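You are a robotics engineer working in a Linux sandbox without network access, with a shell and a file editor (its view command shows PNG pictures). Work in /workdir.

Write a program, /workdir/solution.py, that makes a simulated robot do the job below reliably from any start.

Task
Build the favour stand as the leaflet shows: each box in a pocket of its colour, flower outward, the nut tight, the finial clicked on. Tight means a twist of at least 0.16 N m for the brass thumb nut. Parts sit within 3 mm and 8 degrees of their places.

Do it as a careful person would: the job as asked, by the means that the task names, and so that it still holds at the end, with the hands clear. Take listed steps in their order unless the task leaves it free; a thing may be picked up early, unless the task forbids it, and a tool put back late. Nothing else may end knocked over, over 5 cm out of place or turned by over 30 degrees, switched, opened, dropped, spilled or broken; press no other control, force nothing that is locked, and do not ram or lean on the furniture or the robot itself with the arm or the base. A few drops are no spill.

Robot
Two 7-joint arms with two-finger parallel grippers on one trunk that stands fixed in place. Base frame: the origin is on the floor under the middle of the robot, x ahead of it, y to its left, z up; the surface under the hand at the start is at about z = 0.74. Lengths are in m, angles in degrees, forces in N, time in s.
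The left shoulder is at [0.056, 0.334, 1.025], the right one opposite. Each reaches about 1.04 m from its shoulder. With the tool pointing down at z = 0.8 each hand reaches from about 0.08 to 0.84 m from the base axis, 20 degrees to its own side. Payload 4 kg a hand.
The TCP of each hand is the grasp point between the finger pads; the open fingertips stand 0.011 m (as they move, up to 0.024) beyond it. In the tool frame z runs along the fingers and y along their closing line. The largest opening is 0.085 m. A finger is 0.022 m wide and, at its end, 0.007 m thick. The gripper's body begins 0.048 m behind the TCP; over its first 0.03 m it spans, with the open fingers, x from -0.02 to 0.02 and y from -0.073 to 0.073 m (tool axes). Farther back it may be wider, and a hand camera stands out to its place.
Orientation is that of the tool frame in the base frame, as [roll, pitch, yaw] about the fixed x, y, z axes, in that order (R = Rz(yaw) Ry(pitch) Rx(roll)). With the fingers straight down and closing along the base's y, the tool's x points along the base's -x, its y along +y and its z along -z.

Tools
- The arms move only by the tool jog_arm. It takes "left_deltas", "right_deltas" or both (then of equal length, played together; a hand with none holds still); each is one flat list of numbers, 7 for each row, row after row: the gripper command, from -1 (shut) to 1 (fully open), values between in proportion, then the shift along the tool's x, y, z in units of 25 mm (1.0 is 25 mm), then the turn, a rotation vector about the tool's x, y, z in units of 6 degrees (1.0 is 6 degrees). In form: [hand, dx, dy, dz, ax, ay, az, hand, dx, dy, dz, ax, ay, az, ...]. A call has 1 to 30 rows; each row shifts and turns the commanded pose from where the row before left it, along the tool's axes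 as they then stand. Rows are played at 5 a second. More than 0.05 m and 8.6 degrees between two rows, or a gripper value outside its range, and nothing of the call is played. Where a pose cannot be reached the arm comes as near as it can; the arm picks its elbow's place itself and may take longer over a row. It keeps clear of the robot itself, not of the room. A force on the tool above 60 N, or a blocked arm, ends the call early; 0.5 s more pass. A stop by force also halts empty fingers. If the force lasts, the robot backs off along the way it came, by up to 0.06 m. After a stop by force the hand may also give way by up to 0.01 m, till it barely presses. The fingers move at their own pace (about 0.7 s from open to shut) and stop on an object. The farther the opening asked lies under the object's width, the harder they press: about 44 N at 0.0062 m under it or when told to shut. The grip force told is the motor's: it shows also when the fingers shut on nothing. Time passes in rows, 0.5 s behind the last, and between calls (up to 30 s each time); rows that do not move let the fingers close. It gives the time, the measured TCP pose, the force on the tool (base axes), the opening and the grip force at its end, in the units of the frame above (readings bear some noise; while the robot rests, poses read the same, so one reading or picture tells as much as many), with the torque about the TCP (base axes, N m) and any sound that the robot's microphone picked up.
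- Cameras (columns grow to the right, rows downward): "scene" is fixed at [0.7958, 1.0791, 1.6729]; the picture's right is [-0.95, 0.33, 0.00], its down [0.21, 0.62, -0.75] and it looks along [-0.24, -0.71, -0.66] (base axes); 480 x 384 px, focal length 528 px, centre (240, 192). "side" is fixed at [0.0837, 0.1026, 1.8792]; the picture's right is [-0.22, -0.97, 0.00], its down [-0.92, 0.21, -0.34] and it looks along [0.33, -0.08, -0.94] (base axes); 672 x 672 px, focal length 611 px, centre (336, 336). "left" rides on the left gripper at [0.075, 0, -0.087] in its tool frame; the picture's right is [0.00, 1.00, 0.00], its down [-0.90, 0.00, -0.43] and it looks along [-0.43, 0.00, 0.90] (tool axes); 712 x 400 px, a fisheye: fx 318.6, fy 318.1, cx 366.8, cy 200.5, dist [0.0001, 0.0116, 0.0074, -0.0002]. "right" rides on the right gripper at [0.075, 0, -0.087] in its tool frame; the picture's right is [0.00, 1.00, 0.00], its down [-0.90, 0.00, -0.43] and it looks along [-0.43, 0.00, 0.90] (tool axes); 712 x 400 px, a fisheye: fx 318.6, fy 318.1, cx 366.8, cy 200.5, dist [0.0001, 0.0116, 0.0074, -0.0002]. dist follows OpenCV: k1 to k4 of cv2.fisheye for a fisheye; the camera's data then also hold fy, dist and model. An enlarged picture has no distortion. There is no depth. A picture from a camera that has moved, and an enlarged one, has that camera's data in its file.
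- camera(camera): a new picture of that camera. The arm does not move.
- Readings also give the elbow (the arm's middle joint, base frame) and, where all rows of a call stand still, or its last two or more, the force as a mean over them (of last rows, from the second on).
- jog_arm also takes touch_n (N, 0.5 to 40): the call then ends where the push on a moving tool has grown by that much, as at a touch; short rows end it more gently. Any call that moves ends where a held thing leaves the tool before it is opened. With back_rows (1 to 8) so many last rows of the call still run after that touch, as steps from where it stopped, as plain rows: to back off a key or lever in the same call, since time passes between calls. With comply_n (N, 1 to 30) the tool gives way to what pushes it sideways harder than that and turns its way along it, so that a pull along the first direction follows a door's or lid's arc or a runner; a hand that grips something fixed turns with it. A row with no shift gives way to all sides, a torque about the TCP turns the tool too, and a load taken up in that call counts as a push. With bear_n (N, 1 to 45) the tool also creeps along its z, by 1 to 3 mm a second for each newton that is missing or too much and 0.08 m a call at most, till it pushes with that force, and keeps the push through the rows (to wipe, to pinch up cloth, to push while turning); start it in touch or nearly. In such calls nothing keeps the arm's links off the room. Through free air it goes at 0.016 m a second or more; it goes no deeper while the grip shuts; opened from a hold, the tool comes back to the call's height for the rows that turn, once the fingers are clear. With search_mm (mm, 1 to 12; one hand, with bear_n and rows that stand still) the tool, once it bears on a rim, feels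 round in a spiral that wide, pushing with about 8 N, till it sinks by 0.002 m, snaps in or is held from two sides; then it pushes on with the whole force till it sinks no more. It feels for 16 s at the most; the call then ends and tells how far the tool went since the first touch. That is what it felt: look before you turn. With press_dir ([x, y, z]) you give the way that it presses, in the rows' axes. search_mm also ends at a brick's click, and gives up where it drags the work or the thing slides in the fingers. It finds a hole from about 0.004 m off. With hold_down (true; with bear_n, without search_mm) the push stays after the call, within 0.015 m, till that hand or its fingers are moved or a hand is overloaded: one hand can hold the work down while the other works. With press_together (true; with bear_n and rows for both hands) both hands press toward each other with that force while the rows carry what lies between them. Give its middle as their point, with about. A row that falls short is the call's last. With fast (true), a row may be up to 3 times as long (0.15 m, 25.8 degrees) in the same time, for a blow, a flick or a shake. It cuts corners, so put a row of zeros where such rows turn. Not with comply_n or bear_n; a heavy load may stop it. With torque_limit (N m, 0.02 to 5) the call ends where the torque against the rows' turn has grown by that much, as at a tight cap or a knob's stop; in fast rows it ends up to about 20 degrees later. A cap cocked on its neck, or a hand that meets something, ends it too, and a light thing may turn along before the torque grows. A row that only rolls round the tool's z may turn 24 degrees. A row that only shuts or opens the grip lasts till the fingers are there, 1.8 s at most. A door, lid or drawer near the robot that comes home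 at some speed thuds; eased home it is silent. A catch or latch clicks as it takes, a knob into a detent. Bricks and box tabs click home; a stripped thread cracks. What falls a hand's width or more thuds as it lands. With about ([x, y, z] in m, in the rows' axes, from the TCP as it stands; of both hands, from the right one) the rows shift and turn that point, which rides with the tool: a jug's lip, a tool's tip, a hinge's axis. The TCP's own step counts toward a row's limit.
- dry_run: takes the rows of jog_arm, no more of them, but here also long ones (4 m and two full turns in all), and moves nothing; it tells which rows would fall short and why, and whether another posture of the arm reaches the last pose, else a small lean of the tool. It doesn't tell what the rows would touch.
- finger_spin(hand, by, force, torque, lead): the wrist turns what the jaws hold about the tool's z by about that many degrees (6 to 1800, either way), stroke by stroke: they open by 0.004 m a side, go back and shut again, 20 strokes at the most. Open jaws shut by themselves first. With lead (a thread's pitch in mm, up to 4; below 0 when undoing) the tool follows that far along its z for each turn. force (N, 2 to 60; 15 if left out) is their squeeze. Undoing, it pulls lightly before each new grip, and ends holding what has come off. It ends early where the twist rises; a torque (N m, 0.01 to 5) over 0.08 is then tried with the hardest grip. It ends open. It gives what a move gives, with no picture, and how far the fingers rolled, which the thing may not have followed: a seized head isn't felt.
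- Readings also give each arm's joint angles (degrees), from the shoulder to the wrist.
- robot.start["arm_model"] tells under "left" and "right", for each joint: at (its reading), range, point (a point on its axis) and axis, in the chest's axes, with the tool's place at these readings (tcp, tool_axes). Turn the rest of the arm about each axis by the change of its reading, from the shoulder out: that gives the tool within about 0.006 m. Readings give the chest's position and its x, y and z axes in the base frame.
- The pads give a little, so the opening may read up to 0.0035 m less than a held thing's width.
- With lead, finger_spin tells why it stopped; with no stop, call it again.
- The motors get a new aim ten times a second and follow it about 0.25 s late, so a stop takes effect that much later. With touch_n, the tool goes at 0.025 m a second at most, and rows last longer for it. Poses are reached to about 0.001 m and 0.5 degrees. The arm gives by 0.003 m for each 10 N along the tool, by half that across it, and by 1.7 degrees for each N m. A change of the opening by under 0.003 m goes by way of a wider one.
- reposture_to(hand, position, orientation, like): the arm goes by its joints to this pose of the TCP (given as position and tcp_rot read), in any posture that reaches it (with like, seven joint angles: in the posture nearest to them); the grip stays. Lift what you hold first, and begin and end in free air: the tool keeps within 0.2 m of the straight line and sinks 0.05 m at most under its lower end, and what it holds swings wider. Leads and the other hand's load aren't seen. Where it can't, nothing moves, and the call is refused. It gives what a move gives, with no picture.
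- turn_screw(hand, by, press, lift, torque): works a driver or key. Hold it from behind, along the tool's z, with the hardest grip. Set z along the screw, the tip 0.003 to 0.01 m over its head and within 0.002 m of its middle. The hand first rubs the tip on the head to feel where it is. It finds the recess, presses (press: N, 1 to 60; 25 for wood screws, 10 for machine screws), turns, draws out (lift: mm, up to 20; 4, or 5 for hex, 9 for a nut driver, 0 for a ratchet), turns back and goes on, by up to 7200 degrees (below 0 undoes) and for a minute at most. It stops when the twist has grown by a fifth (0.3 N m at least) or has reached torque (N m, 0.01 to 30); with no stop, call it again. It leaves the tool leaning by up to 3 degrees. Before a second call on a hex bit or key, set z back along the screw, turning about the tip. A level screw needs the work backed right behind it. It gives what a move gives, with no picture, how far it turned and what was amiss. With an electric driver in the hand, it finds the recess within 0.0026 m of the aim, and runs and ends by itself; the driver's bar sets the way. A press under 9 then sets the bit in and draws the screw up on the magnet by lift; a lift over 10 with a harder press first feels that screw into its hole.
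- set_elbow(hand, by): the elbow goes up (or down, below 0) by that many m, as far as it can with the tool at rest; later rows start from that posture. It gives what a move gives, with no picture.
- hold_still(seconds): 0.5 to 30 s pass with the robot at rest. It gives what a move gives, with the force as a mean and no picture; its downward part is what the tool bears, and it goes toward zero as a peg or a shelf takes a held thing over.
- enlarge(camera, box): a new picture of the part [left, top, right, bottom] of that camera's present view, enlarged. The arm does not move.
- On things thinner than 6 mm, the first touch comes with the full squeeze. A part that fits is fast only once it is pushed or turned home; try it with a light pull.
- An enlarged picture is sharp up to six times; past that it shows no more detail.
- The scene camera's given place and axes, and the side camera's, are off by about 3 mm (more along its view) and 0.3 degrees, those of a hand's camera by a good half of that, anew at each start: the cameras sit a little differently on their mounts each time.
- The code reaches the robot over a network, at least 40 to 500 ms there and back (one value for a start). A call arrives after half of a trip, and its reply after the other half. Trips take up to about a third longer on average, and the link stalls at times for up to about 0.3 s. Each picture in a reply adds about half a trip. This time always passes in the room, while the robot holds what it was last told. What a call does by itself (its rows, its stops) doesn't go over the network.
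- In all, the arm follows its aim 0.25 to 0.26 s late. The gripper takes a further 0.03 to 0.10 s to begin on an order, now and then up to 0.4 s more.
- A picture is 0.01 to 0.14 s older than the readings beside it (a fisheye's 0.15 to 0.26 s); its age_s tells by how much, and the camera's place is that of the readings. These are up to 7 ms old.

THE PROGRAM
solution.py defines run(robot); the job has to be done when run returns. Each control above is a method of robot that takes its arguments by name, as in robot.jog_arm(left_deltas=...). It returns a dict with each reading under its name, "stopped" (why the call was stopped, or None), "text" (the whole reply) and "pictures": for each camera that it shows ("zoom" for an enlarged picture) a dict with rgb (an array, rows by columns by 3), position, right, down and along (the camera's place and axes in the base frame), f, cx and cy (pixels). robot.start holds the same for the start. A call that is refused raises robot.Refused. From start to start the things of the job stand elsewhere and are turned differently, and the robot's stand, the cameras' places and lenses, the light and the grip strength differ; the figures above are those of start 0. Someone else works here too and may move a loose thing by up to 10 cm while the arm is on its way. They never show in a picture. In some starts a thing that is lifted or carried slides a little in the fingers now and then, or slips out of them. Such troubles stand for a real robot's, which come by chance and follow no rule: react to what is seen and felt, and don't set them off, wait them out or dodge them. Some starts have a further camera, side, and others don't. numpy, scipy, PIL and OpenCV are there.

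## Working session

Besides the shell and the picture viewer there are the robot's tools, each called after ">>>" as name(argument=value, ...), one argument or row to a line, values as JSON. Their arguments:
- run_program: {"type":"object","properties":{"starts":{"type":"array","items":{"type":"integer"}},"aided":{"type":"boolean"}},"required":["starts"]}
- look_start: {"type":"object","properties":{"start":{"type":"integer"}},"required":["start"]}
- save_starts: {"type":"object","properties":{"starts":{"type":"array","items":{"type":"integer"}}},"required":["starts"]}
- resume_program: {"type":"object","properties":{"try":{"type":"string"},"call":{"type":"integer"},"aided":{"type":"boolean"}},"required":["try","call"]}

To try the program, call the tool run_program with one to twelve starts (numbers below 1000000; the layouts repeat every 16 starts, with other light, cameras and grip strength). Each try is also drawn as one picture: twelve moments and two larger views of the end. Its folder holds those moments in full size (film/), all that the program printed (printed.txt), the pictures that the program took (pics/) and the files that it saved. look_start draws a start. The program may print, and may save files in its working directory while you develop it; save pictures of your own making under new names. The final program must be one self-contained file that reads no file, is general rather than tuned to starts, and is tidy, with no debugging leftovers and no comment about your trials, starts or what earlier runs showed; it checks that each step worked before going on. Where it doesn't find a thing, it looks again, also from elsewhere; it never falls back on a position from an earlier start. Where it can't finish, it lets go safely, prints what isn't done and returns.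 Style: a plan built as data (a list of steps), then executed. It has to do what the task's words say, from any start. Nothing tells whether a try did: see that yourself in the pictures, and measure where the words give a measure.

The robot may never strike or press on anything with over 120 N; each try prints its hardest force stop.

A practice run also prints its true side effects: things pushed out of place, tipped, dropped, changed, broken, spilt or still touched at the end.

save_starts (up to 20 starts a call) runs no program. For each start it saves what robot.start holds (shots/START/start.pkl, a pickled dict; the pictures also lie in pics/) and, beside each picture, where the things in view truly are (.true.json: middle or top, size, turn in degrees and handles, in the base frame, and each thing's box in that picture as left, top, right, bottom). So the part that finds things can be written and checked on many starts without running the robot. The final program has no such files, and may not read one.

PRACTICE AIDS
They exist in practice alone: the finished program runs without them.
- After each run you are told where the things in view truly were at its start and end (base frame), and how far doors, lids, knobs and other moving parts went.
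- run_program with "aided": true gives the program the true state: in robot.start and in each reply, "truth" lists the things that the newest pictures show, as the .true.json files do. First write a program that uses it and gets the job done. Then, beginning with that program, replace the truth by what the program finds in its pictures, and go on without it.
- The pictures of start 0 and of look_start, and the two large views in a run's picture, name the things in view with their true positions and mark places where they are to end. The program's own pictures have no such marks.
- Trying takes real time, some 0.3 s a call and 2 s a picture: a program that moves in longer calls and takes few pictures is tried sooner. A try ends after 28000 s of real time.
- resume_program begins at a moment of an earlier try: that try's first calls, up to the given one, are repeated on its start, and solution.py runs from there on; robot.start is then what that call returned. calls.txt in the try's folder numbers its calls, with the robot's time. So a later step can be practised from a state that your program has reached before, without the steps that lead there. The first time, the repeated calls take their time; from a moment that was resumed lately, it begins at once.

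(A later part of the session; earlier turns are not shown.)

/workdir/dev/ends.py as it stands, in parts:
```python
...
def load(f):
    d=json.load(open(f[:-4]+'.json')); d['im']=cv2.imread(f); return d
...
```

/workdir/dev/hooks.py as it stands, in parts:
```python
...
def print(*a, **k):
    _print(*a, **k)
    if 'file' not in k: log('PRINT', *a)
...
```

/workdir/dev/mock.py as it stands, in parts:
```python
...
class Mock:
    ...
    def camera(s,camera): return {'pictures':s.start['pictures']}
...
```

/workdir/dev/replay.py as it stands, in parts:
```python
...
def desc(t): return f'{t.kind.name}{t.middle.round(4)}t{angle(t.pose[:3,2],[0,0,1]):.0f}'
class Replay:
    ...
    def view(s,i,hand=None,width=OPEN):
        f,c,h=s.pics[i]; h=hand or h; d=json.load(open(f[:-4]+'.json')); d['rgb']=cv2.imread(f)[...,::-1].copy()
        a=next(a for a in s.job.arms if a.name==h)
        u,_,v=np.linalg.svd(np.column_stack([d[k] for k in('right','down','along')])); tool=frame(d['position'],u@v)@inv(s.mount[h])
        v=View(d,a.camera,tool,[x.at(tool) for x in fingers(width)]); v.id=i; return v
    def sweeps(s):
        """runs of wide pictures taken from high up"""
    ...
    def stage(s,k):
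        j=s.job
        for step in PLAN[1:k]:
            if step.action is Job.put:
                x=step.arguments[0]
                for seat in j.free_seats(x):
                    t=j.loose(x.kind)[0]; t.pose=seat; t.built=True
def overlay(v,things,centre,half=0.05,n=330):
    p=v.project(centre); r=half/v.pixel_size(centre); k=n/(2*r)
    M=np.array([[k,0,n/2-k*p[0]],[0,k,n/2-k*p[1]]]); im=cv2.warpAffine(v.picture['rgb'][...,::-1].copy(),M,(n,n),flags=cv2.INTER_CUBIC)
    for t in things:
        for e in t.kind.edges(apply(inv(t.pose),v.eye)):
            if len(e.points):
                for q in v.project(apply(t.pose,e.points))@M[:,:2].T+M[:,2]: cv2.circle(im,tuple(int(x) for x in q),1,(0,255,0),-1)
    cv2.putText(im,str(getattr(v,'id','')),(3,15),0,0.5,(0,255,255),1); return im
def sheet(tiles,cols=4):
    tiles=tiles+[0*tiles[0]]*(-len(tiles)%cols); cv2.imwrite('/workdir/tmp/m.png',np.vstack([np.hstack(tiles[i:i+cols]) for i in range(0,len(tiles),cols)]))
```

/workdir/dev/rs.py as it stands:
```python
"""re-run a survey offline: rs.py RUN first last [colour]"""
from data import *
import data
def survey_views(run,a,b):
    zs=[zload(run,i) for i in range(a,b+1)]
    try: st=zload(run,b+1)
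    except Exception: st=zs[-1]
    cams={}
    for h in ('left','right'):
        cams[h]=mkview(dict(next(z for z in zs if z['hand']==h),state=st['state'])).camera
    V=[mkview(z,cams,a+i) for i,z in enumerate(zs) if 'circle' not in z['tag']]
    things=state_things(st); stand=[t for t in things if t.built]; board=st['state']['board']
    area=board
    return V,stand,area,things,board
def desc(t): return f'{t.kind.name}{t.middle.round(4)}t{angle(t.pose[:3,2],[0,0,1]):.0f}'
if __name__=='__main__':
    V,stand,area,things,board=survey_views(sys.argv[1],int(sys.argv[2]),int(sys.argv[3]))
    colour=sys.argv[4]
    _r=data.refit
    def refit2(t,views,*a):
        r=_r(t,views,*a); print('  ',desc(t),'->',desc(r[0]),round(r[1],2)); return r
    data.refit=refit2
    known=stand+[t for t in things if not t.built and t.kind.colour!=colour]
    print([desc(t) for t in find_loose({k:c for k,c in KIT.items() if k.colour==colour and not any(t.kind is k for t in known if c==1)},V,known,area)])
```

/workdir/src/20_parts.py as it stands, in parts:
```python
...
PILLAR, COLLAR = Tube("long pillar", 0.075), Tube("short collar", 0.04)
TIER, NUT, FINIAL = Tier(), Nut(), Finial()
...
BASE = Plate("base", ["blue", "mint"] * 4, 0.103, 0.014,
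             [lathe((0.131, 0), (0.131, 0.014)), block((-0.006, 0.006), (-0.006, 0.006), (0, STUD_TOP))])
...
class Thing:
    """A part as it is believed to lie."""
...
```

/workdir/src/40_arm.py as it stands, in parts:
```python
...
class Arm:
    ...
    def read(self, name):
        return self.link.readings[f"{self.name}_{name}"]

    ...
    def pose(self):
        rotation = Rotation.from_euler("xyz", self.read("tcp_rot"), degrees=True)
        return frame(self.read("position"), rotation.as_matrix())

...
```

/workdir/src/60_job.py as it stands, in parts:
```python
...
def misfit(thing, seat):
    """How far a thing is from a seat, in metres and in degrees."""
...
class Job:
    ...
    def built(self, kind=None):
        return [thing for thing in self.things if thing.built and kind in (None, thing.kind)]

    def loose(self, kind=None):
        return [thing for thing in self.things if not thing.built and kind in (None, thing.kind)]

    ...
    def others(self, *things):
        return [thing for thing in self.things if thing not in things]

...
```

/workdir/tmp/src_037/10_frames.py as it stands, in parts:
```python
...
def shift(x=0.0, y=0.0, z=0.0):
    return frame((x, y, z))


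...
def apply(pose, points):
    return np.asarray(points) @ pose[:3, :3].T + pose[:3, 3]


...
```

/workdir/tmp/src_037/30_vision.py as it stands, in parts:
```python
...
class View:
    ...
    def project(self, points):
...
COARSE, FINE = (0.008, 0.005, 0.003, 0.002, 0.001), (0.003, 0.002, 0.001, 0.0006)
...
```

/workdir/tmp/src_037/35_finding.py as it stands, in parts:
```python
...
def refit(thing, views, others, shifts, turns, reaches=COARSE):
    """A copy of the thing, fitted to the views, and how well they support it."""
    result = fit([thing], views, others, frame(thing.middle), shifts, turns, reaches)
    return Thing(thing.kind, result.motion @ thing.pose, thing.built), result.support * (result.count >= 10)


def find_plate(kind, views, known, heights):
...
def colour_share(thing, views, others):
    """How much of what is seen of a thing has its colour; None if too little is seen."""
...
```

```bash
cd /workdir; cat src/30_vision.py; sed -n 243,253p src/60_job.py; ls runs/044_start4007 runs/044_start4007/film; ls runs/044_start4007/pics | grep png | wc -l; grep -n "" runs/044_start4007/calls.txt | sed -n 1,5p
```

```text
# ---------------------------------------------------------------------------- pictures

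TABLE_TOP, BOARD_TOP = 0.74, 0.748
BOARD_HALF = np.array([0.16, 0.44])

# How much a pixel has each colour, from its brightness and its red and blue relative to white.
COLOURS = {
    "blue": lambda light, red, blue: ramp(blue - 0.5 * red.clip(min=0), 0.04, 0.21),
    "mint": lambda light, red, blue: ramp(-red - blue.clip(min=0), 0.02, 0.16),
    "pink": lambda light, red, blue: ramp(np.minimum(red + blue, 1.3 * red), 0.08, 0.3),
    "board": lambda light, red, blue: ramp(-blue, 0.04, 0.12),
    "wood": lambda light, red, blue: ramp(-blue, 0.18, 0.29),
    "sheen": lambda light, red, blue: 2.5 * ramp(-blue, 0, 0.28),  # wood, also where it mirrors the table
    "brass": lambda light, red, blue: ramp(-blue, 0.35, 0.8),
    "dark": lambda light, red, blue: -2 * light,
}


class Camera:
    """What has been learnt about a hand camera."""

    def __init__(self, picture, tool):
        u, _, v = np.linalg.svd(np.column_stack([picture[axis] for axis in ("right", "down", "along")]))
        self.mount = inv(tool) @ frame(picture["position"], u @ v)  # its pose in the tool's frame
        self.white = np.zeros(2)
        self.dazzled = False  # if so, paper looks paler than it is, and plain white tells nothing


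class View:
    """A picture from a hand, with the parts of the robot that stand in its way."""

    def __init__(self, picture, camera, tool, screen):
        self.picture, self.camera, self.tool, self.screen = picture, camera, tool, screen
        self.tone = np.log(cv2.GaussianBlur(picture["rgb"].astype(np.float32), (0, 0), 0.6) + 8)
        self.tint = cv2.GaussianBlur(self.tone[..., ::2] - self.tone[..., 1:2], (0, 0), 0.6)
        self.size = np.array(self.tone.shape[1::-1])
        self.clipped = (picture["rgb"].min(2) > 248).astype(np.float32)
        self.masks = {}

    @property
    def pose(self):
        return self.tool @ self.camera.mount

    @property
    def eye(self):
        return self.pose[:3, 3]

    def pixel_size(self, point):
        return norm(point - self.eye) / self.picture["f"]

    def project(self, points):
        picture, pose = self.picture, self.pose
        local = (points - pose[:3, 3]) @ pose[:3, :3]
        if picture.get("model") == "fisheye":
            radius = np.hypot(local[..., 0], local[..., 1]) + 1e-9
            off_axis = np.arctan2(radius, local[..., 2])
            bent = off_axis * np.polyval([*picture["dist"][::-1], 1], off_axis ** 2)
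            scale = np.where(off_axis < 1.08, bent, 9) / radius
        else:
            scale = 1 / np.maximum(local[..., 2], 1e-4)
        focal = np.array([picture["f"], picture.get("fy", picture["f"])])
        return local[..., :2] * scale[..., None] * focal + [picture["cx"] - 0.5, picture["cy"] - 0.5]

    def mask(self, colour):
        if colour not in self.masks:
            red, blue = np.moveaxis(self.tint - self.camera.white, -1, 0)
            red = np.where(self.tone[..., 0] > 5.43, red.clip(min=0), red)  # where it is clipped
            gain = 2 if self.camera.dazzled and colour in ("blue", "mint", "pink") else 1
            self.masks[colour] = COLOURS[colour](self.tone[..., 1], gain * red, gain * blue).astype(np.float32)
        return self.masks[colour]

    def sees(self, points, solids=()):
        """Which points are in the picture, and neither behind the robot nor behind the solids."""
        pixels, eye = self.project(points), self.eye
        seen = np.all((pixels > 2) & (pixels < self.size - 3), axis=-1)
        middle = points.mean(0)
        ray, spread = unit(middle - eye), norm(points - middle, axis=1).max() + 0.003
        for solid in (*self.screen, *solids):
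            offset = solid.centre - eye
            if offset @ offset - (offset @ ray) ** 2 < (solid.radius + spread) ** 2:
                seen &= ~solid.hides(eye, points, 0.0012)
        return seen

    def is_legible(self, points):
        return self.camera.dazzled * sample(self.clipped, self.project(points)[None])[0] < 0.5

    def paint(self, solids, grow):
        """A picture that is 1 where the solids are, grown by so many pixels."""
        image = np.zeros(self.tone.shape[:2], np.uint8)
        for solid in solids:
            pixels = self.project(solid.corners if solid.radius < 0.04 else solid.skin(0.03))
            pixels = pixels[np.all(abs(pixels - self.size / 2) < self.size, axis=1)]
            if len(pixels):
                cv2.fillConvexPoly(image, cv2.convexHull(pixels.round().astype(np.int32)), 1)
        return cv2.dilate(image, np.ones((2 * grow + 1,) * 2, np.uint8))

    @property
    def clear(self):
        """A picture that is 1 where the room is seen."""
        if "clear" not in self.masks:
            rows, columns = np.indices(self.tone.shape[:2])
            lit = np.hypot(columns - self.picture["cx"], rows - self.picture["cy"])
            free = (lit < 1.1 * self.picture["f"]) & (self.paint(self.screen, 2) == 0)
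            self.masks["clear"] = free.astype(np.float32)
        return self.masks["clear"]


def sample(image, pixels):
    """The image at an array (rows, columns, 2) of pixel positions; 0 outside."""
    return cv2.remap(image, pixels.astype(np.float32), None, cv2.INTER_LINEAR)


def grid(xs, ys, z):
    return np.stack(np.broadcast_arrays(xs[:, None], ys[None, :], z), axis=-1)


def balance_white(views):
    """Sets a camera's white from the table: the commonest tint there that is not far from grey."""
    points = grid(np.arange(0.3, 0.9, 0.005), np.arange(-0.55, 0.55, 0.005), TABLE_TOP)
    bins, counts = np.arange(-0.3025, 0.3, 0.005), 0.01
    for view in views:
        pixels = view.project(points)
        tone = sample(view.tone, pixels)
        usable = (sample(view.clear, pixels) > 0.99) & (tone.min(-1) > 4.4) & (tone.max(-1) < 5.55)
        counts += np.histogram2d(*sample(view.tint, pixels)[usable].T, (bins, bins))[0]
        view.masks.clear()
    tints = grid(bins[1:], bins[1:], 0)[..., :2] - 0.0025
    likely = cv2.GaussianBlur(counts, (0, 0), 3) * np.exp(-0.5 * (norm(tints, axis=2) / 0.1) ** 2)
    views[0].camera.white = tints[np.unravel_index(likely.argmax(), likely.shape)]
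    views[0].camera.dazzled = np.mean([view.clipped.mean() for view in views]) > 0.45


# ---------------------------------------------------------------------------- fitting models

STEP = -np.arange(-4, 5) * np.exp(-np.arange(-4, 5) ** 2 / 8)
STEP /= STEP[STEP > 0].sum()

# For each point of a model's edges: the normal, how far along it the picture has that edge,
# how distinct it is there, the size of a pixel, and by about how much all edges may seem to lie
# outside their places, which is one more unknown of a fit.
Matches = namedtuple("Matches", "points normals offsets contrast pixel bloom")


def match_edges(thing, view, solids, reach):
    """Looks for the edges of a thing within reach of where they should be."""
    eye, rotation = view.eye, thing.pose[:3, :3]
    edges = thing.kind.edges(apply(inv(thing.pose), eye))
    colours = np.concatenate([[group.colour] * len(group.points) for group in edges])
    points, tangents, outward = (np.vstack([group[i] for group in edges]) @ rotation.T
                                 for i in (1, 2, 3))
    points += thing.pose[:3, 3]
    seen = view.sees(points, solids)
    for depth in (0.0012, 0.003):
        seen &= view.is_legible(points - depth * unit(outward))
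    if seen.sum() < 4:
        return None
    colours, points = colours[seen], points[seen]
    normals = unit(np.cross(tangents[seen], points - eye))
    normals *= np.sign(np.sum(normals * outward[seen], axis=1))[:, None]
    pixel = view.pixel_size(thing.middle)
    reach = max(reach, 2 * pixel)
    offsets = np.arange(-16, 17) * max(reach / 8, 0.5 * pixel)
    start = view.project(points)
    rate = (view.project(points + 1e-4 * normals) - start) / 1e-4
    pixels = start[:, None] + offsets[:, None] * rate[:, None]

    def steps(profiles):
        return np.lib.stride_tricks.sliding_window_view(profiles, len(STEP), axis=1) @ STEP

    profiles = np.zeros(pixels.shape[:2])
    for colour in set(colours):
        profiles[colours == colour] = sample(view.mask(colour), pixels[colours == colour])
    change = norm(steps(sample(view.tone, pixels)), axis=2)
    strength = np.tanh(steps(profiles).clip(min=0)) + 0.5 * change / (change + 0.3)
    offsets, rows = offsets[4:-4], np.arange(len(points))
    best = np.argmax((strength * np.exp(-0.5 * (offsets / reach) ** 2))[:, 1:-1], axis=1) + 1
    before, peak, after = (strength[rows, best + i] for i in (-1, 0, 1))
    between = np.clip((after - before) / np.maximum(4 * peak - 2 * before - 2 * after, 1e-6), -1, 1)
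    return Matches(points, normals, offsets[best] + between * (offsets[1] - offsets[0]), peak,
                   *np.outer([pixel, np.hypot(0.3 * pixel, thing.kind.bevel)], np.ones(len(points))))


def slopes(matches, axes):
    """How the edge points move along their normals with a small twist in the given axes."""
    normals = matches.normals @ axes[:3, :3]
    return np.hstack([normals, np.cross(apply(inv(axes), matches.points), normals)])


def weights(matches, reach):
    noise = np.hypot(0.8 * matches.pixel, 0.0002)
    misfit = matches.offsets / np.maximum(noise, reach / 2.5)
    return ramp(matches.contrast, 0.1, 0.7) / (1 + misfit ** 2) ** 2 / noise ** 2


def support(matches):
    """The share of the edge points that the pictures confirm, weighted by how well they show."""
    close = abs(matches.offsets) < np.hypot(1.2 * matches.pixel, 0.0007)
    return np.average(close * ramp(matches.contrast, 0.15, 0.45), weights=1 / matches.pixel)


def stiffness(shifts, turns):
    return 1 / np.array([*shifts, *np.radians(turns)]) ** 2


# The rigid motion that was found, how well the pictures then agree, and from how many edge points.
Fit = namedtuple("Fit", "motion support count")
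COARSE, FINE = (0.008, 0.005, 0.003, 0.002, 0.001), (0.003, 0.002, 0.001, 0.0006)


def fit(things, views, others, axes, shifts, turns, reaches=COARSE):
    """Moves things, as one body, till their edges lie on those in the pictures.

    shifts and turns tell how far off the things are expected to be, along and about the axes.
    """
    prior = np.append(stiffness(shifts, turns), 1)
    step, motion, matches = np.zeros(7), np.eye(4), None
    solids = [solid for thing in others for solid in thing.solids]
    for reach in (*reaches, reaches[-1]):
        moved = [Thing(thing.kind, motion @ thing.pose, thing.built) for thing in things]
        bodies = [(thing, solid) for thing in moved for solid in thing.solids]
        screens = [solid for thing in moved for solid in thing.screen]
        found = []
        for thing in moved:
            hiding = solids + screens + [solid for other, solid in bodies if other is not thing]
            found += filter(None, (match_edges(thing, view, hiding, reach) for view in views))
        if not found:
            return Fit(np.eye(4), 0.0, 0)
        matches = Matches(*map(np.concatenate, zip(*found)))
        jacobian = np.column_stack([slopes(matches, axes), matches.bloom])
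        matches = matches._replace(offsets=matches.offsets - step[6] * matches.bloom)
        for scale in (2.5, 1):
            weighted = jacobian.T * weights(matches, reach * scale)
            change = np.linalg.solve(weighted @ jacobian + np.diag(prior),
                                     weighted @ matches.offsets - prior * step)
            matches = matches._replace(offsets=matches.offsets - jacobian @ change)
            step += change
        motion = axes @ twist(step) @ inv(axes)
    return Fit(motion, support(matches), len(matches.points))


def calibrate(base, views):
    """Finds the base and the true mounts of the cameras together, from views all round it."""
    cameras = list({view.camera: None for view in views})
    prior = np.concatenate([stiffness([0.01, 0.01, 1e-5], [0.05, 0.05, 5])]
                           + [stiffness([0.0014, 0.0014, 0.0025], [0.2] * 3)] * len(cameras) + [[1]])
    axes, mounts, step = base.pose, [camera.mount for camera in cameras], np.zeros(len(prior))
    for reach in (0.005, 0.003, *FINE):
        normal, gradient = np.diag(prior), -prior * step
        for view in views:
            matches = match_edges(base, view, base.screen, reach)
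            if matches:
                matches = matches._replace(offsets=matches.offsets - step[-1] * matches.bloom)
                jacobian = np.zeros((len(matches.points), len(prior)))
                first = 6 + 6 * cameras.index(view.camera)
                jacobian[:, :6], jacobian[:, -1] = slopes(matches, axes), matches.bloom
                jacobian[:, first:first + 6] = -slopes(matches, view.pose)
                weighted = jacobian.T * weights(matches, reach)
                normal += weighted @ jacobian
                gradient += weighted @ matches.offsets
        step += np.linalg.solve(normal, gradient)
        base.pose = axes @ twist(step)
        for camera, mount, own in zip(cameras, mounts, step[6:-1].reshape(-1, 6)):
            camera.mount = mount @ twist(own)



    def follow_stand(self, views, parent=BASE):
        """Checks on the stand and follows it if it has shifted a little; the tier has play on the rod."""
        parts = self.built(TIER) + self.built(PINK) if parent is TIER else self.built()
        result = self.fit_stand(parts, views, 0.002, COARSE[1:])
        if result.count < 24:
            return
        if result.support < 0.5:
            raise Surprise("the stand is not where it was")
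        if parent is BASE:
            return self.move_stand(result.motion)
runs/044_start4007:
calls.txt
film
film.png
pics
printed.txt
solution.py

runs/044_start4007/film:
00_0s.png
01_42s.png
02_99s.png
03_159s.png
04_225s.png
05_316s.png
06_493s.png
07_703s.png
08_890s.png
09_1085s.png
10_1381s.png
11_1562s.png
245
1:1 7.6 s reposture_to
2:2 8.0 s camera
3:3 15.7 s reposture_to
4:4 16.1 s camera
5:5 18.4 s reposture_to
```

```bash
cd /workdir; cat src/40_arm.py
```

```text
# ---------------------------------------------------------------------------- the arms

UPPER_ARM, FOREARM, HAND = 0.4207, 0.3144, 0.3095
LIMB_RADIUS = 0.052
JOINT_SIGNS = {"left": np.array([-1, 1, 1, 1, 1, 1, 1]), "right": np.array([1, 1, -1, 1, -1, 1, -1])}
SWIVELS = np.arange(-45, 46, 15)  # of the elbow, about the line from the shoulder to the wrist


def ball_joint(rotations):
    """Both sets of z, y, z angles that give the rotations."""
    first = np.degrees(np.column_stack([np.arctan2(rotations[:, 1, 2], rotations[:, 0, 2]),
                                        np.arccos(rotations[:, 2, 2].clip(-1, 1)),
                                        np.arctan2(rotations[:, 2, 1], -rotations[:, 2, 0])]))
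    return first, first * [1, -1, 1] + [180, 0, 180]


class Link:
    """The robot, with its latest readings."""

    def __init__(self, robot):
        self.robot, self.readings = robot, dict(robot.start)
        self.clicks = 0  # how many have been heard

    def call(self, control, **arguments):
        reply = getattr(self.robot, control)(**arguments)
        self.readings.update(reply)
        self.clicks += "snap" in str(reply.get("heard"))
        return reply


class Arm:
    def __init__(self, link, name):
        self.link, self.name, self.side = link, name, 1 if name == "left" else -1
        start, model = link.readings, link.readings["arm_model"][name]
        chest = frame(start["chest position"], np.transpose(start["chest axes"]))
        self.zero, self.limits = np.array(model["at"]), np.array(model["range"])
        self.pivots, self.axes = apply(chest, model["point"]), unit(model["axis"] @ chest[:3, :3].T)
        self.tool = chest @ frame(model["tcp"], np.transpose(model["tool_axes"]))
        self.shoulder = np.append(self.pivots[0, :2], self.pivots[1, 2])
        self.opening = min(self.read("gripper_width"), OPEN)
        self.load, self.hold = None, None  # the thing in the hand, and its pose in the tool's frame
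        self.aim = self.pose  # the commanded pose, from which rows start
        self.parked, self.home = False, []  # the posture in which it parks, once that is known
        self.shunned = []  # postures to which no way was found, since it last put a part in
        self.camera = Camera(start["pictures"][name], self.pose)
        self.first_view = self.view(start["pictures"][name])

    # -- state

    def read(self, name):
        return self.link.readings[f"{self.name}_{name}"]

    @property
    def pose(self):
        rotation = Rotation.from_euler("xyz", self.read("tcp_rot"), degrees=True)
        return frame(self.read("position"), rotation.as_matrix())

    @property
    def joints(self):
        return np.array(self.read("joint angles"))

    @property
    def width(self):
        return round(min(self.read("gripper_width"), OPEN), 3)

    @property
    def gripping(self):
        return self.read("gripper_force") > 2.5

    @property
    def skin(self):
        """Points on the hand and its load, in the tool's frame."""
        load = [apply(self.hold, self.load.kind.skin)] if self.load else []
        return np.vstack([hand_skin(self.width)] + load)

    @property
    def solids(self):
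        """The room that it takes up."""
        pose = self.pose
        bends = [self.shoulder, self.read("elbow"), apply(pose, (0, 0, -HAND)), apply(pose, (0, 0, -0.1))]
        ball = LIMB_RADIUS * unit(np.array([c for c in itertools.product((-1, 0, 1), repeat=3) if any(c)]))
        limbs = [Solid(np.vstack([a + ball, b + ball])) for a, b in zip(bends, bends[1:])]
        return limbs + [Solid(apply(pose, self.skin))]

    # -- kinematics

    def forward(self, joints):
        """The tool's poses and the elbow's places for rows of joint angles."""
        chain = [np.eye(4)]
        for pivot, axis, change in zip(self.pivots, self.axes, (np.array(joints) - self.zero).T):
            step = np.tile(np.eye(4), (len(change), 1, 1))
            step[:, :3, :3] = Rotation.from_rotvec(np.outer(change, axis), degrees=True).as_matrix()
            step[:, :3, 3] = pivot - step[:, :3, :3] @ pivot
            chain.append(chain[-1] @ step)
        return chain[-1] @ self.tool, (chain[3] @ [*self.pivots[3], 1])[:, :3]

    def postures(self, pose):
        """Joint angles that about reach a pose, with their elbows and how awkward they are."""
        span = apply(pose, (0, 0, -HAND)) - self.shoulder
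        length, along = norm(span), unit(span)
        if not 0.26 < length < 0.726:
            return None
        up = unit([0, 0, 1] - along[2] * along)
        ahead = (UPPER_ARM ** 2 + length ** 2 - FOREARM ** 2) / (2 * length)
        swivels = np.radians(SWIVELS)[:, None]
        out = np.cos(swivels) * up + np.sin(swivels) * np.cross(up, along) * self.side
        elbows = ahead * along + np.sqrt(UPPER_ARM ** 2 - ahead ** 2) * out
        upper, lower = unit(elbows), unit(span - elbows)
        hinge = unit(np.cross(upper, lower))
        upper_axes, lower_axes = (np.stack([np.cross(hinge, limb), hinge, limb], axis=2)
                                  for limb in (upper, lower))
        bend = np.full((len(SWIVELS), 1), angle(upper[0], lower[0]))
        wrists = ball_joint(lower_axes.transpose(0, 2, 1) @ pose[:3, :3] * [-1, -1, 1])
        joints = np.vstack([np.hstack([shoulder, bend, wrist])
                            for shoulder in ball_joint(upper_axes) for wrist in wrists])
        joints = ((joints + 180) % 360 - 180) * JOINT_SIGNS[self.name]
        slack = np.minimum(joints - self.limits[:, 0], self.limits[:, 1] - joints)
        cost = (np.tile(SWIVELS, 4) / 20) ** 2 + 6 * ramp(length, 0.68, 0.726) ** 2
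        cost += 8 * (ramp(-slack, -18, -4) ** 2).sum(1) + 10 * ramp(-abs(joints[:, 5]), -30, -10) ** 2
        cost += 3 * ramp(abs(joints[:, [2, 4]]), 80, 140).sum(1)
        cost[(slack.min(1) < 4) | (abs(joints[:, 5]) < 10) | (joints[:, 0] > 85)] = np.inf
        return joints, np.tile(elbows, (4, 1)) + self.shoulder, cost

    def exact(self, joints, pose):
        """The joint angles next to the given ones that reach the pose exactly."""
        for _ in range(4):
            poses = self.forward(joints + np.vstack([np.zeros(7), np.eye(7) * 0.1]))[0]
            errors = np.array([[*(pose[:3, 3] - near[:3, 3]) * 200, *rotation_between(near, pose)]
                               for near in poses])
            slope = (errors[0] - errors[1:]) / 0.1
            joints = joints + slope @ np.linalg.solve(slope.T @ slope + 1e-3 * np.eye(6), errors[0])
        return joints.clip(self.limits[:, 0] + 1, self.limits[:, 1] - 1)

    def limbs(self, poses, elbows):
        """The middles of balls of LIMB_RADIUS that fill the arm."""
        wrists, palms = (np.broadcast_to(poses[..., :3, 3] - back * poses[..., :3, 2], elbows.shape)
                         for back in (HAND, 0.17))
        return np.concatenate([np.linspace(0.6 * self.shoulder + 0.4 * elbows, elbows, 6, axis=1),
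                               np.linspace(elbows, wrists, 7, axis=1),
                               np.linspace(wrists, palms, 5, axis=1)], axis=1)

    # -- motion

    def act(self, control, aim=None, **arguments):
        """Runs a control that should end at the aim, and notices if the load has gone."""
        self.parked = False
        reply = self.link.call(control, **arguments)
        arrived = aim is not None and not reply["stopped"] and norm((aim - self.pose)[:3, 3]) < 0.003
        self.aim = aim if arrived else self.pose
        if self.load:
            self.load.pose = self.pose @ self.hold
            if not self.gripping:
                name, self.load = self.load.kind.name, None
                raise Surprise(f"the {name} has left the fingers")
        return reply

    def jog(self, rows, **guard):
        """Plays rows of a shift and a turn in the tool's axes; gives the last reply."""
        command = float(np.clip(2 * self.opening / OPEN - 1, -1, 1))
        for first in range(0, len(rows), 30):
            aim, deltas = self.aim, []
            for row in np.array(rows[first:first + 30], float):
                aim = aim @ twist([*row[:3], *np.radians(row[3:])])
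                deltas += [command, *(row / [0.025, 0.025, 0.025, 6, 6, 6]).tolist()]
            reply = self.act("jog_arm", None if "bear_n" in guard else aim,
                             **{f"{self.name}_deltas": deltas}, **guard)
            if reply["stopped"]:
                break
        return reply

    def glide(self, pose, slow=0.0, **guard):
        """Moves in a straight line, over the last part of it slowly; gives the last reply."""
        start = self.aim
        move, spin = pose[:3, 3] - start[:3, 3], rotation_between(start, pose)
        length = max(norm(move), 1e-6)
        slow = min(slow, length)
        quick = int(np.ceil(max((length - slow) / 0.02, norm(spin) / 5 * (slow < length))))
        shares = np.append(np.linspace(0, 1 - slow / length, quick + 1),
                           np.linspace(1 - slow / length, 1, int(np.ceil(slow / 0.002)) + 1)[1:])
        rows = []
        for done, more in zip(shares, np.diff(shares)):
            axes = start[:3, :3] @ Rotation.from_rotvec(spin * done, degrees=True).as_matrix()
            rows.append([*(move @ axes) * more, *spin * more])
        return self.jog(rows + [np.zeros(6)], **guard)

    def feel_in(self, force):
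        """Bears down with the load and feels round for the way in."""
        self.jog(np.zeros((4, 6)), bear_n=force, search_mm=3, press_dir=(-self.pose[2, :3]).tolist())

    def grip(self, opening):
        self.opening = opening
        self.jog(np.zeros((1, 6)))

    def torque(self):
        """The torque on the tool about the upright, as a mean."""
        return np.mean([self.act("hold_still", self.aim, seconds=0.5)[f"{self.name}_ft_torque"][2]
                        for _ in range(3)])

    def try_twist(self, unloaded):
        """Grips the nut and turns it on, by one flat at most, till it is firm; gives the twist it has held.

        The nut may give slowly, so only a twist that lasts counts.
        """
        if self.joints[6] * JOINT_SIGNS[self.name][6] > 135:  # the wrist is near its stop
            self.jog([[0, 0, 0, 0, 0, -15]] * 2)
        self.grip(0)
        held = 0.0
        for _ in range(100):
            self.jog([[0, 0, 0, 0, 0, 0.3]])
            if self.read("ft_torque")[2] - unloaded > max(held, TIGHT):
                held = max(held, self.torque() - unloaded)
            if held >= FIRM:
                break
        return held

    def swing(self, joints, pose=None):
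        """Goes straight in joint space, in as few parts as the robot accepts."""
        for _ in range(20):
            path = np.linspace(self.joints, joints, 9)
            poses = self.forward(path)[0]
            poses[-1] = poses[-1] if pose is None else pose
            for stop in range(8, 0, -1):
                places = poses[:stop + 1, :3, 3]
                bulge = norm(places - np.linspace(places[0], places[-1], stop + 1), axis=1).max()
                sag = places[[0, -1], 2].min() - places[:, 2].min()
                if bulge < 0.12 and sag < 0.03 and self.reposture(poses[stop], path[stop]):
                    break
            else:
                stop = min(int(np.ceil(64 / max(abs(joints - self.joints).max(), 1))), 8)
                self.glide(poses[stop])
            if norm((self.pose - poses[stop])[:3, 3]) > 0.01:
                break
            if stop == 8:
                return
        raise Surprise(f"the {self.name} arm was stopped on its way")

    def reposture(self, pose, joints):
        """Gives False if the robot refuses the move."""
        orientation = Rotation.from_matrix(pose[:3, :3]).as_euler("xyz", degrees=True)
        try:
            return self.act("reposture_to", pose, hand=self.name, position=pose[:3, 3].tolist(),
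                            orientation=orientation.tolist(), like=joints.tolist())
        except self.link.robot.Refused:
            return False

    # -- pictures

    def view(self, picture):
        return View(picture, self.camera, self.pose, [solid.at(self.pose) for solid in fingers(self.width)])

    def look(self, centre=None, radius=None):
        """A new picture: the whole view, or enlarged round a point."""
        if centre is None:
            return self.view(self.link.call("camera", camera=self.name)["pictures"][self.name])
        wide = self.first_view
        seen_at_first = apply(wide.tool @ inv(self.pose), centre)
        half = min(radius / wide.pixel_size(seen_at_first), wide.size[1] / 2 - 1)
        middle = wide.project(seen_at_first).clip(half, wide.size - half)
        box = np.append(middle - half, middle + half).clip(0, np.tile(wide.size, 2)).tolist()
        return self.view(self.link.call("enlarge", camera=self.name, box=box)["pictures"]["zoom"])
```

```bash
cd /workdir; cat > tmp/a1.py <<'E'
exec(open('/workdir/dev/replay.py').read())
R=Replay('044_start4007'); j=R.job
print([desc(t) for t in j.things])
S=R.sweeps(); print([(s[0],s[-1]) for s in S])
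ids=sorted(R.pics); k=ids.index(S[1][0])
for i in ids[k-8:k+2]:
    f,c,h=R.pics[i]; print(i,c,h,np.round(json.load(open(f[:-4]+'.json'))['position'],3))
tiles=[]
for i in ids[k-6:k]:
    im=cv2.imread(R.pics[i][0]); im=cv2.resize(im,(712,400)); cv2.putText(im,str(i),(3,15),0,0.5,(0,255,255),1); tiles.append(im)
sheet(tiles,2)
E
dev/py tmp/a1.py
```

```text
['base[ 0.4653 -0.0592  0.8383]t0', 'upper tier[ 0.5102 -0.3282  0.763 ]t0', 'nut[ 0.5073 -0.4624  0.755 ]t0', 'blue box[0.6214 0.1359 0.7678]t11', 'blue box[0.486  0.4296 0.7629]t0', 'blue box[ 0.2919 -0.0884  0.7709]t0', 'blue box[0.456  0.3271 0.7709]t0', 'mint box[0.3468 0.429  0.7628]t0', 'mint box[0.3632 0.1585 0.7708]t0', 'mint box[ 0.683  -0.1159  0.7627]t0', 'mint box[0.5464 0.3544 0.7709]t0', 'pink box[ 0.3825 -0.5821  0.7628]t0', 'pink box[0.5573 0.2359 0.7707]t0', 'pink box[ 0.3946 -0.4095  0.7708]t0', 'pink box[ 0.2669 -0.2018  0.7675]t11', 'finial[ 0.3267 -0.3996  0.7632]t0', 'long pillar[ 0.3822 -0.2573  0.7854]t0', 'short collar[ 0.6335 -0.5112  0.7558]t90']
[(3, 37), (256, 640)]
217 zoom right [ 0.393 -0.304  0.98 ]
225 right right [ 0.467 -0.069  1.136]
226 zoom right [ 0.467 -0.069  1.136]
232 zoom right [ 0.473 -0.109  0.992]
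235 right right [ 0.522 -0.371  0.947]
243 right right [ 0.468 -0.067  1.097]
244 zoom right [ 0.468 -0.067  1.097]
250 right right [ 0.472 -0.1    1.035]
256 right right [ 0.461 -0.5    1.143]
258 right right [ 0.586 -0.48   1.16 ]
```

View /workdir/tmp/m.png

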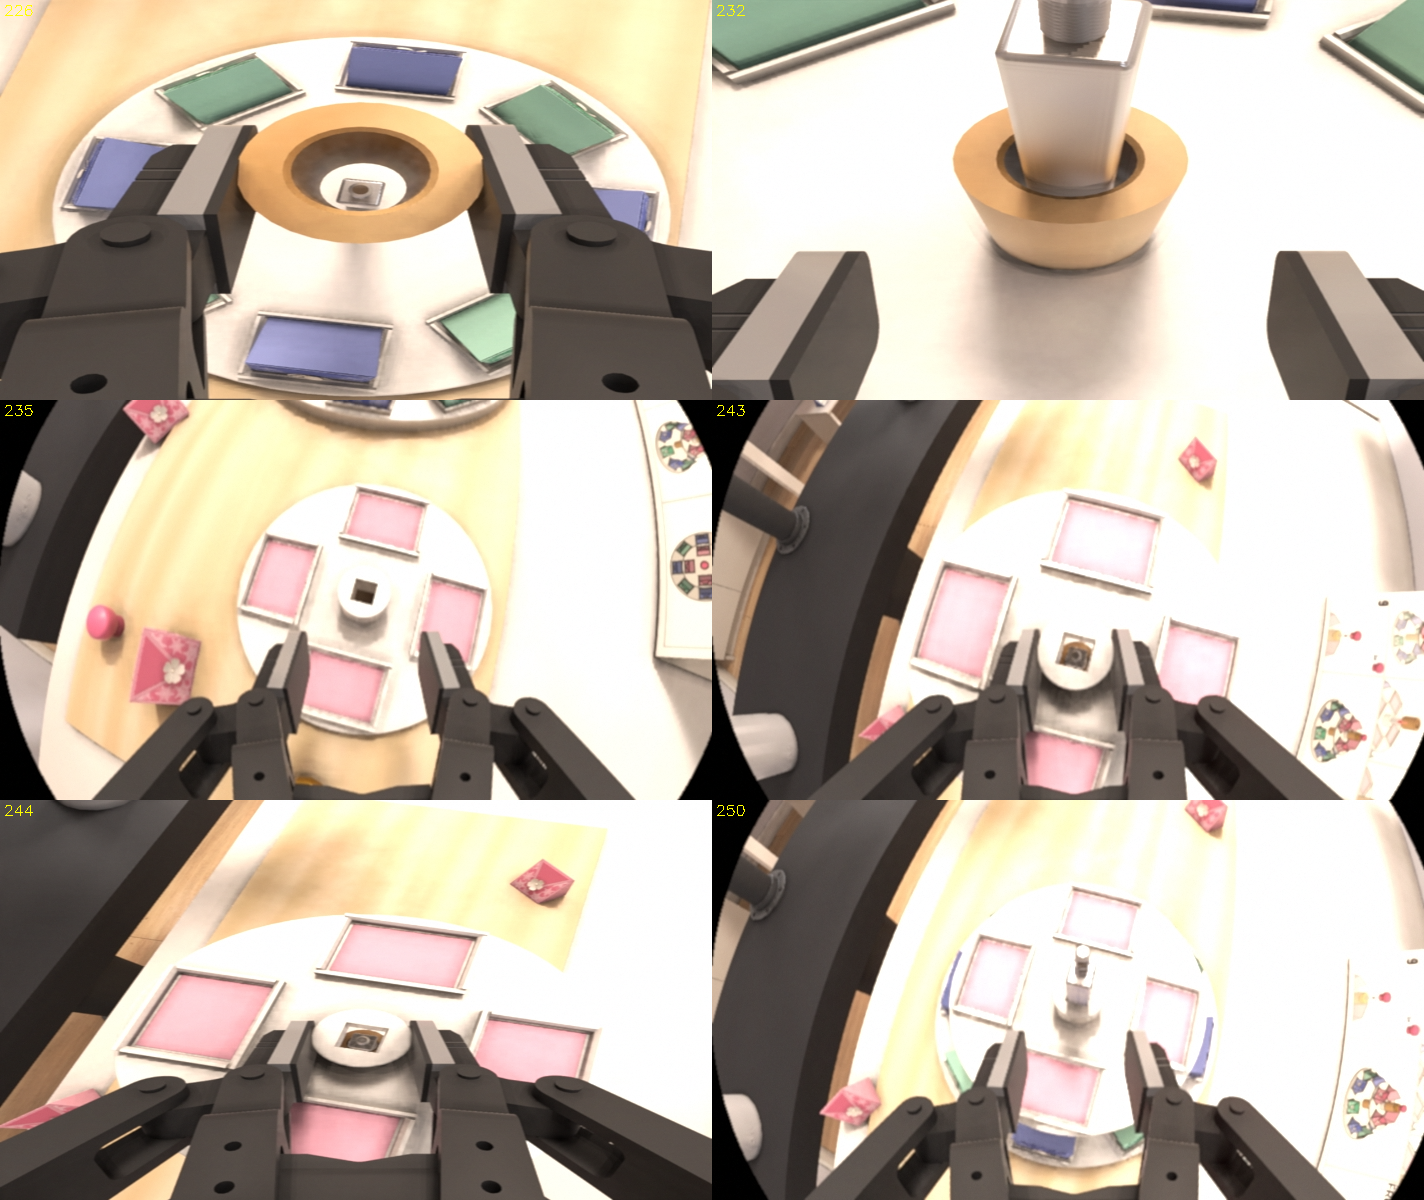

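```bash
cd /workdir; cat > tmp/a1.py <<'E'
exec(open('/workdir/dev/replay.py').read())
R=Replay('044_start4007'); j=R.job
print([(a.name,a.camera.dazzled,a.camera.white) for a in j.arms], [round(float(v.clipped.mean()),2) for v in R.first])
R.stage(4)
tier=j.loose(TIER)[0]; base=j.built(BASE)[0]
seat=base.pose@shift(z=0.089)
for i,w in ((250,0.041),):
    v=R.view(i,width=w); print(v.clipped.mean())
    for yaw in (0,):
        seen,ag=refit(Thing(TIER,seat,True),[v],j.others(tier),(0.0007,0.0007,0.001),(1,1,4),COARSE[1:]); print(desc(seen),ag,misfit(seen,seat))
S=R.sweeps()[1]
V=[R.view(i) for i in S[:12]]
known=j.built()
t=find_plate(TIER,V,known,(0.745, 0.77, 0.8, 0.835, 0.87, 0.9)); print(t and desc(t))
print(refit(Thing(TIER,seat,True),V,j.others(tier),(0.0007,0.0007,0.001),(1,1,4),COARSE[1:])[1])
for v in V: print(v.id, v.clipped.mean().round(2), refit(Thing(TIER,seat,True),[v],j.others(tier),(0.0007,0.0007,0.001),(1,1,4),COARSE[1:])[1])
p=j.built(PILLAR)[0]
print(colour_share(p,V,j.others(p,tier)), colour_share(p,V,j.others(p,tier)+[Thing(TIER,seat)]))
sheet([overlay(v,[],apply(seat,(0,0,0)),0.14) for v in V])
E
dev/py tmp/a1.py
```

```text
[('left', np.False_, array([ 0.065, -0.09 ])), ('right', np.False_, array([ 0.095, -0.09 ]))] [0.0, 0.0, 0.0, 0.0, 0.0, 0.0, 0.23, 0.15, 0.3, 0.34, 0.13, 0.24]
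0.344059
upper tier[ 0.4652 -0.0589  0.8508]t1 0.2279117252799009 (np.float64(0.0009372114095285072), np.float64(0.5656477566321285))
None
0.6401876080099653
256 0.12 0.3636617979436214
258 0.22 0.4675784236733757
260 0.18 0.0
263 0.28 0.41836979198580315
265 0.15 0.14277628145508336
267 0.28 0.20511843994316573
270 0.01 1.0
272 0.0 1.0
274 0.0 0.0
276 0.0 1.0
279 0.0 1.0
281 0.0 1.0
0.00019936958 None
```

View /workdir/tmp/m.png

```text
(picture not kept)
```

```bash
cd /workdir; cat > tmp/a1.py <<'E'
exec(open('/workdir/dev/replay.py').read())
R=Replay('044_start4007'); j=R.job
R.stage(4)
base=j.built(BASE)[0]; seat=base.pose@shift(z=0.089)
for i in (250,243,256,265,267,279):
    v=R.view(i,width=0.041); out=[]
    s=seat if i!=243 else shift(z=0.1115)@seat
    for c,p in TIER.pockets:
        for d in (0,0.012):
            q=v.project(apply(s@p,(d,0,0))).round().astype(int)
            if 0<q[0]<712 and 0<q[1]<400: out.append(tuple(int(x) for x in v.picture['rgb'][q[1]-1:q[1]+2,q[0]-1:q[0]+2].mean((0,1))))
    print(i,out)
# clipped share of all runs' sweeps
rows=[]
for d in sorted(glob.glob('/workdir/runs/*_start*')):
    r={}
    for h in ('left','right'):
        fs=sorted(glob.glob(d+f'/pics/*_{h}.png'),key=lambda f:int(os.path.basename(f).split('_')[0]))[2:8]
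        if len(fs)==6: r[h]=np.mean([(cv2.imread(f).min(2)>248).mean() for f in fs])
    if len(r)==2: rows.append((d.split('/')[-1],r))
seen={}
for d,r in rows: seen[d.split('start')[1]]=(d,r)
a=np.array([[r['left'],r['right']] for d,r in seen.values()]); print(len(a), [(t,(a.max(1)>t).sum()) for t in (0.01,0.05,0.1,0.2,0.3,0.45)])
print([(d,{k:round(x,2) for k,x in r.items()}) for d,r in seen.values() if max(r.values())>0.05])
E
dev/py tmp/a1.py; cat dev/bench.py
```

```text
250 [(254, 254, 254), (255, 250, 253), (254, 254, 254), (255, 241, 245), (254, 254, 254), (254, 247, 252), (254, 232, 238), (255, 231, 237)]
243 [(255, 240, 248), (254, 240, 246), (253, 254, 254), (255, 234, 239), (254, 239, 244), (255, 230, 235), (254, 188, 193), (81, 72, 66)]
256 [(254, 242, 248), (253, 225, 230), (227, 182, 170), (227, 184, 168), (254, 243, 248), (253, 238, 243), (254, 226, 233), (254, 233, 231)]
265 [(254, 253, 254), (254, 239, 244), (239, 213, 211), (254, 237, 239), (254, 251, 254), (254, 242, 247), (254, 234, 239), (254, 235, 241)]
267 [(254, 255, 254), (254, 245, 249), (254, 254, 254), (255, 226, 229), (255, 252, 254), (254, 245, 249), (254, 238, 244), (252, 236, 240)]
279 [(232, 165, 167), (227, 159, 160), (232, 169, 169), (226, 161, 160), (180, 119, 120), (175, 116, 116), (150, 131, 123), (165, 111, 110)]
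86 [(0.01, np.int64(61)), (0.05, np.int64(34)), (0.1, np.int64(15)), (0.2, np.int64(6)), (0.3, np.int64(2)), (0.45, np.int64(1))]
[('013_start11', {'left': np.float64(0.06), 'right': np.float64(0.01)}), ('013_start9', {'left': np.float64(0.1), 'right': np.float64(0.08)}), ('015_start3', {'left': np.float64(0.05), 'right': np.float64(0.03)}), ('019_start36', {'left': np.float64(0.09), 'right': np.float64(0.02)}), ('019_start37', {'left': np.float64(0.07), 'right': np.float64(0.08)}), ('021_start42', {'left': np.float64(0.11), 'right': np.float64(0.0)}), ('030_start43', {'left': np.float64(0.01), 'right': np.float64(0.71)}), ('027_start49', {'left': np.float64(0.0), 'right': np.float64(0.14)}), ('027_start56', {'left': np.float64(0.13), 'right': np.float64(0.01)}), ('027_start58', {'left': np.float64(0.15), 'right': np.float64(0.06)}), ('027_start62', {'left': np.float64(0.08), 'right': np.float64(0.02)}), ('028_start1005', {'left': np.float64(0.35), 'right': np.float64(0.01)}), ('028_start1042', {'left': np.float64(0.25), 'right': np.float64(0.01)}), ('028_start1059', {'left': np.float64(0.07), 'right': np.float64(0.0)}), ('029_start1065', {'left': np.float64(0.01), 'right': np.float64(0.07)}), ('030_start1021', {'left': np.float64(0.19), 'right': np.float64(0.0)}), ('030_start1034', {'left': np.float64(0.0), 'right': np.float64(0.18)}), ('032_start1048', {'left': np.float64(0.0), 'right': np.float64(0.14)}), ('032_start1012', {'left': np.float64(0.09), 'right': np.float64(0.0)}), ('034_start2000', {'left': np.float64(0.0), 'right': np.float64(0.21)}), ('034_start2002', {'left': np.float64(0.07), 'right': np.float64(0.04)}), ('042_start2003', {'left': np.float64(0.0), 'right': np.float64(0.11)}), ('034_start2004', {'left': np.float64(0.08), 'right': np.float64(0.0)}), ('034_start2006',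 {'left': np.float64(0.1), 'right': np.float64(0.01)}), ('035_start2011', {'left': np.float64(0.08), 'right': np.float64(0.0)}), ('035_start2013', {'left': np.float64(0.1), 'right': np.float64(0.0)}), ('035_start2015', {'left': np.float64(0.11), 'right': np.float64(0.22)}), ('036_start3013', {'left': np.float64(0.05), 'right': np.float64(0.02)}), ('037_start3017', {'left': np.float64(0.08), 'right': np.float64(0.0)}), ('037_start3018', {'left': np.float64(0.07), 'right': np.float64(0.0)}), ('042_start3021', {'left': np.float64(0.09), 'right': np.float64(0.04)}), ('037_start3023', {'left': np.float64(0.06), 'right': np.float64(0.0)}), ('044_start4004', {'left': np.float64(0.06), 'right': np.float64(0.02)}), ('044_start4007', {'left': np.float64(0.0), 'right': np.float64(0.23)})]
"""all recorded surveys: list of (label, views, stand, area, things-after, truth or None)"""
from rs import *
import re
def sweeps(run):
    tags=[(int(m[1]),m[2]) for m in re.finditer(r' pic (\d+) (\S+)',open(f'/workdir/runs/{run}/log.txt').read())]
    out=[];cur=[]
    for i,t in tags+[(999,'end')]:
        if t.startswith('sweep'): cur.append(i)
        elif cur: out.append(cur); cur=[]
    return out
def first_surveys(old=True,pattern=('019*','02[1-9]*')):
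    if old:
        for n in range(16):
            V,board,base,T=quick(n)
            yield f"L{n}",V,[base],board,T
    for g in pattern:
        for d in sorted(glob.glob('/workdir/runs/'+g)):
            run=d.split('/')[-1]; n=int(run.split('start')[1]); s=sweeps(run)
            if not s or s[0][0]!=4: continue
            i=s[0][-1]+1
            while 'circle' in zload(run,i)['tag']: i+=1
            V,stand,area,things,board=survey_views(run,4,i-1)
            yield run,V,stand,area,truth(n%16)
def true_thing(t):
    k=kind_of(t['name']); return k,np.array(t['centre']),t['tilt']
```

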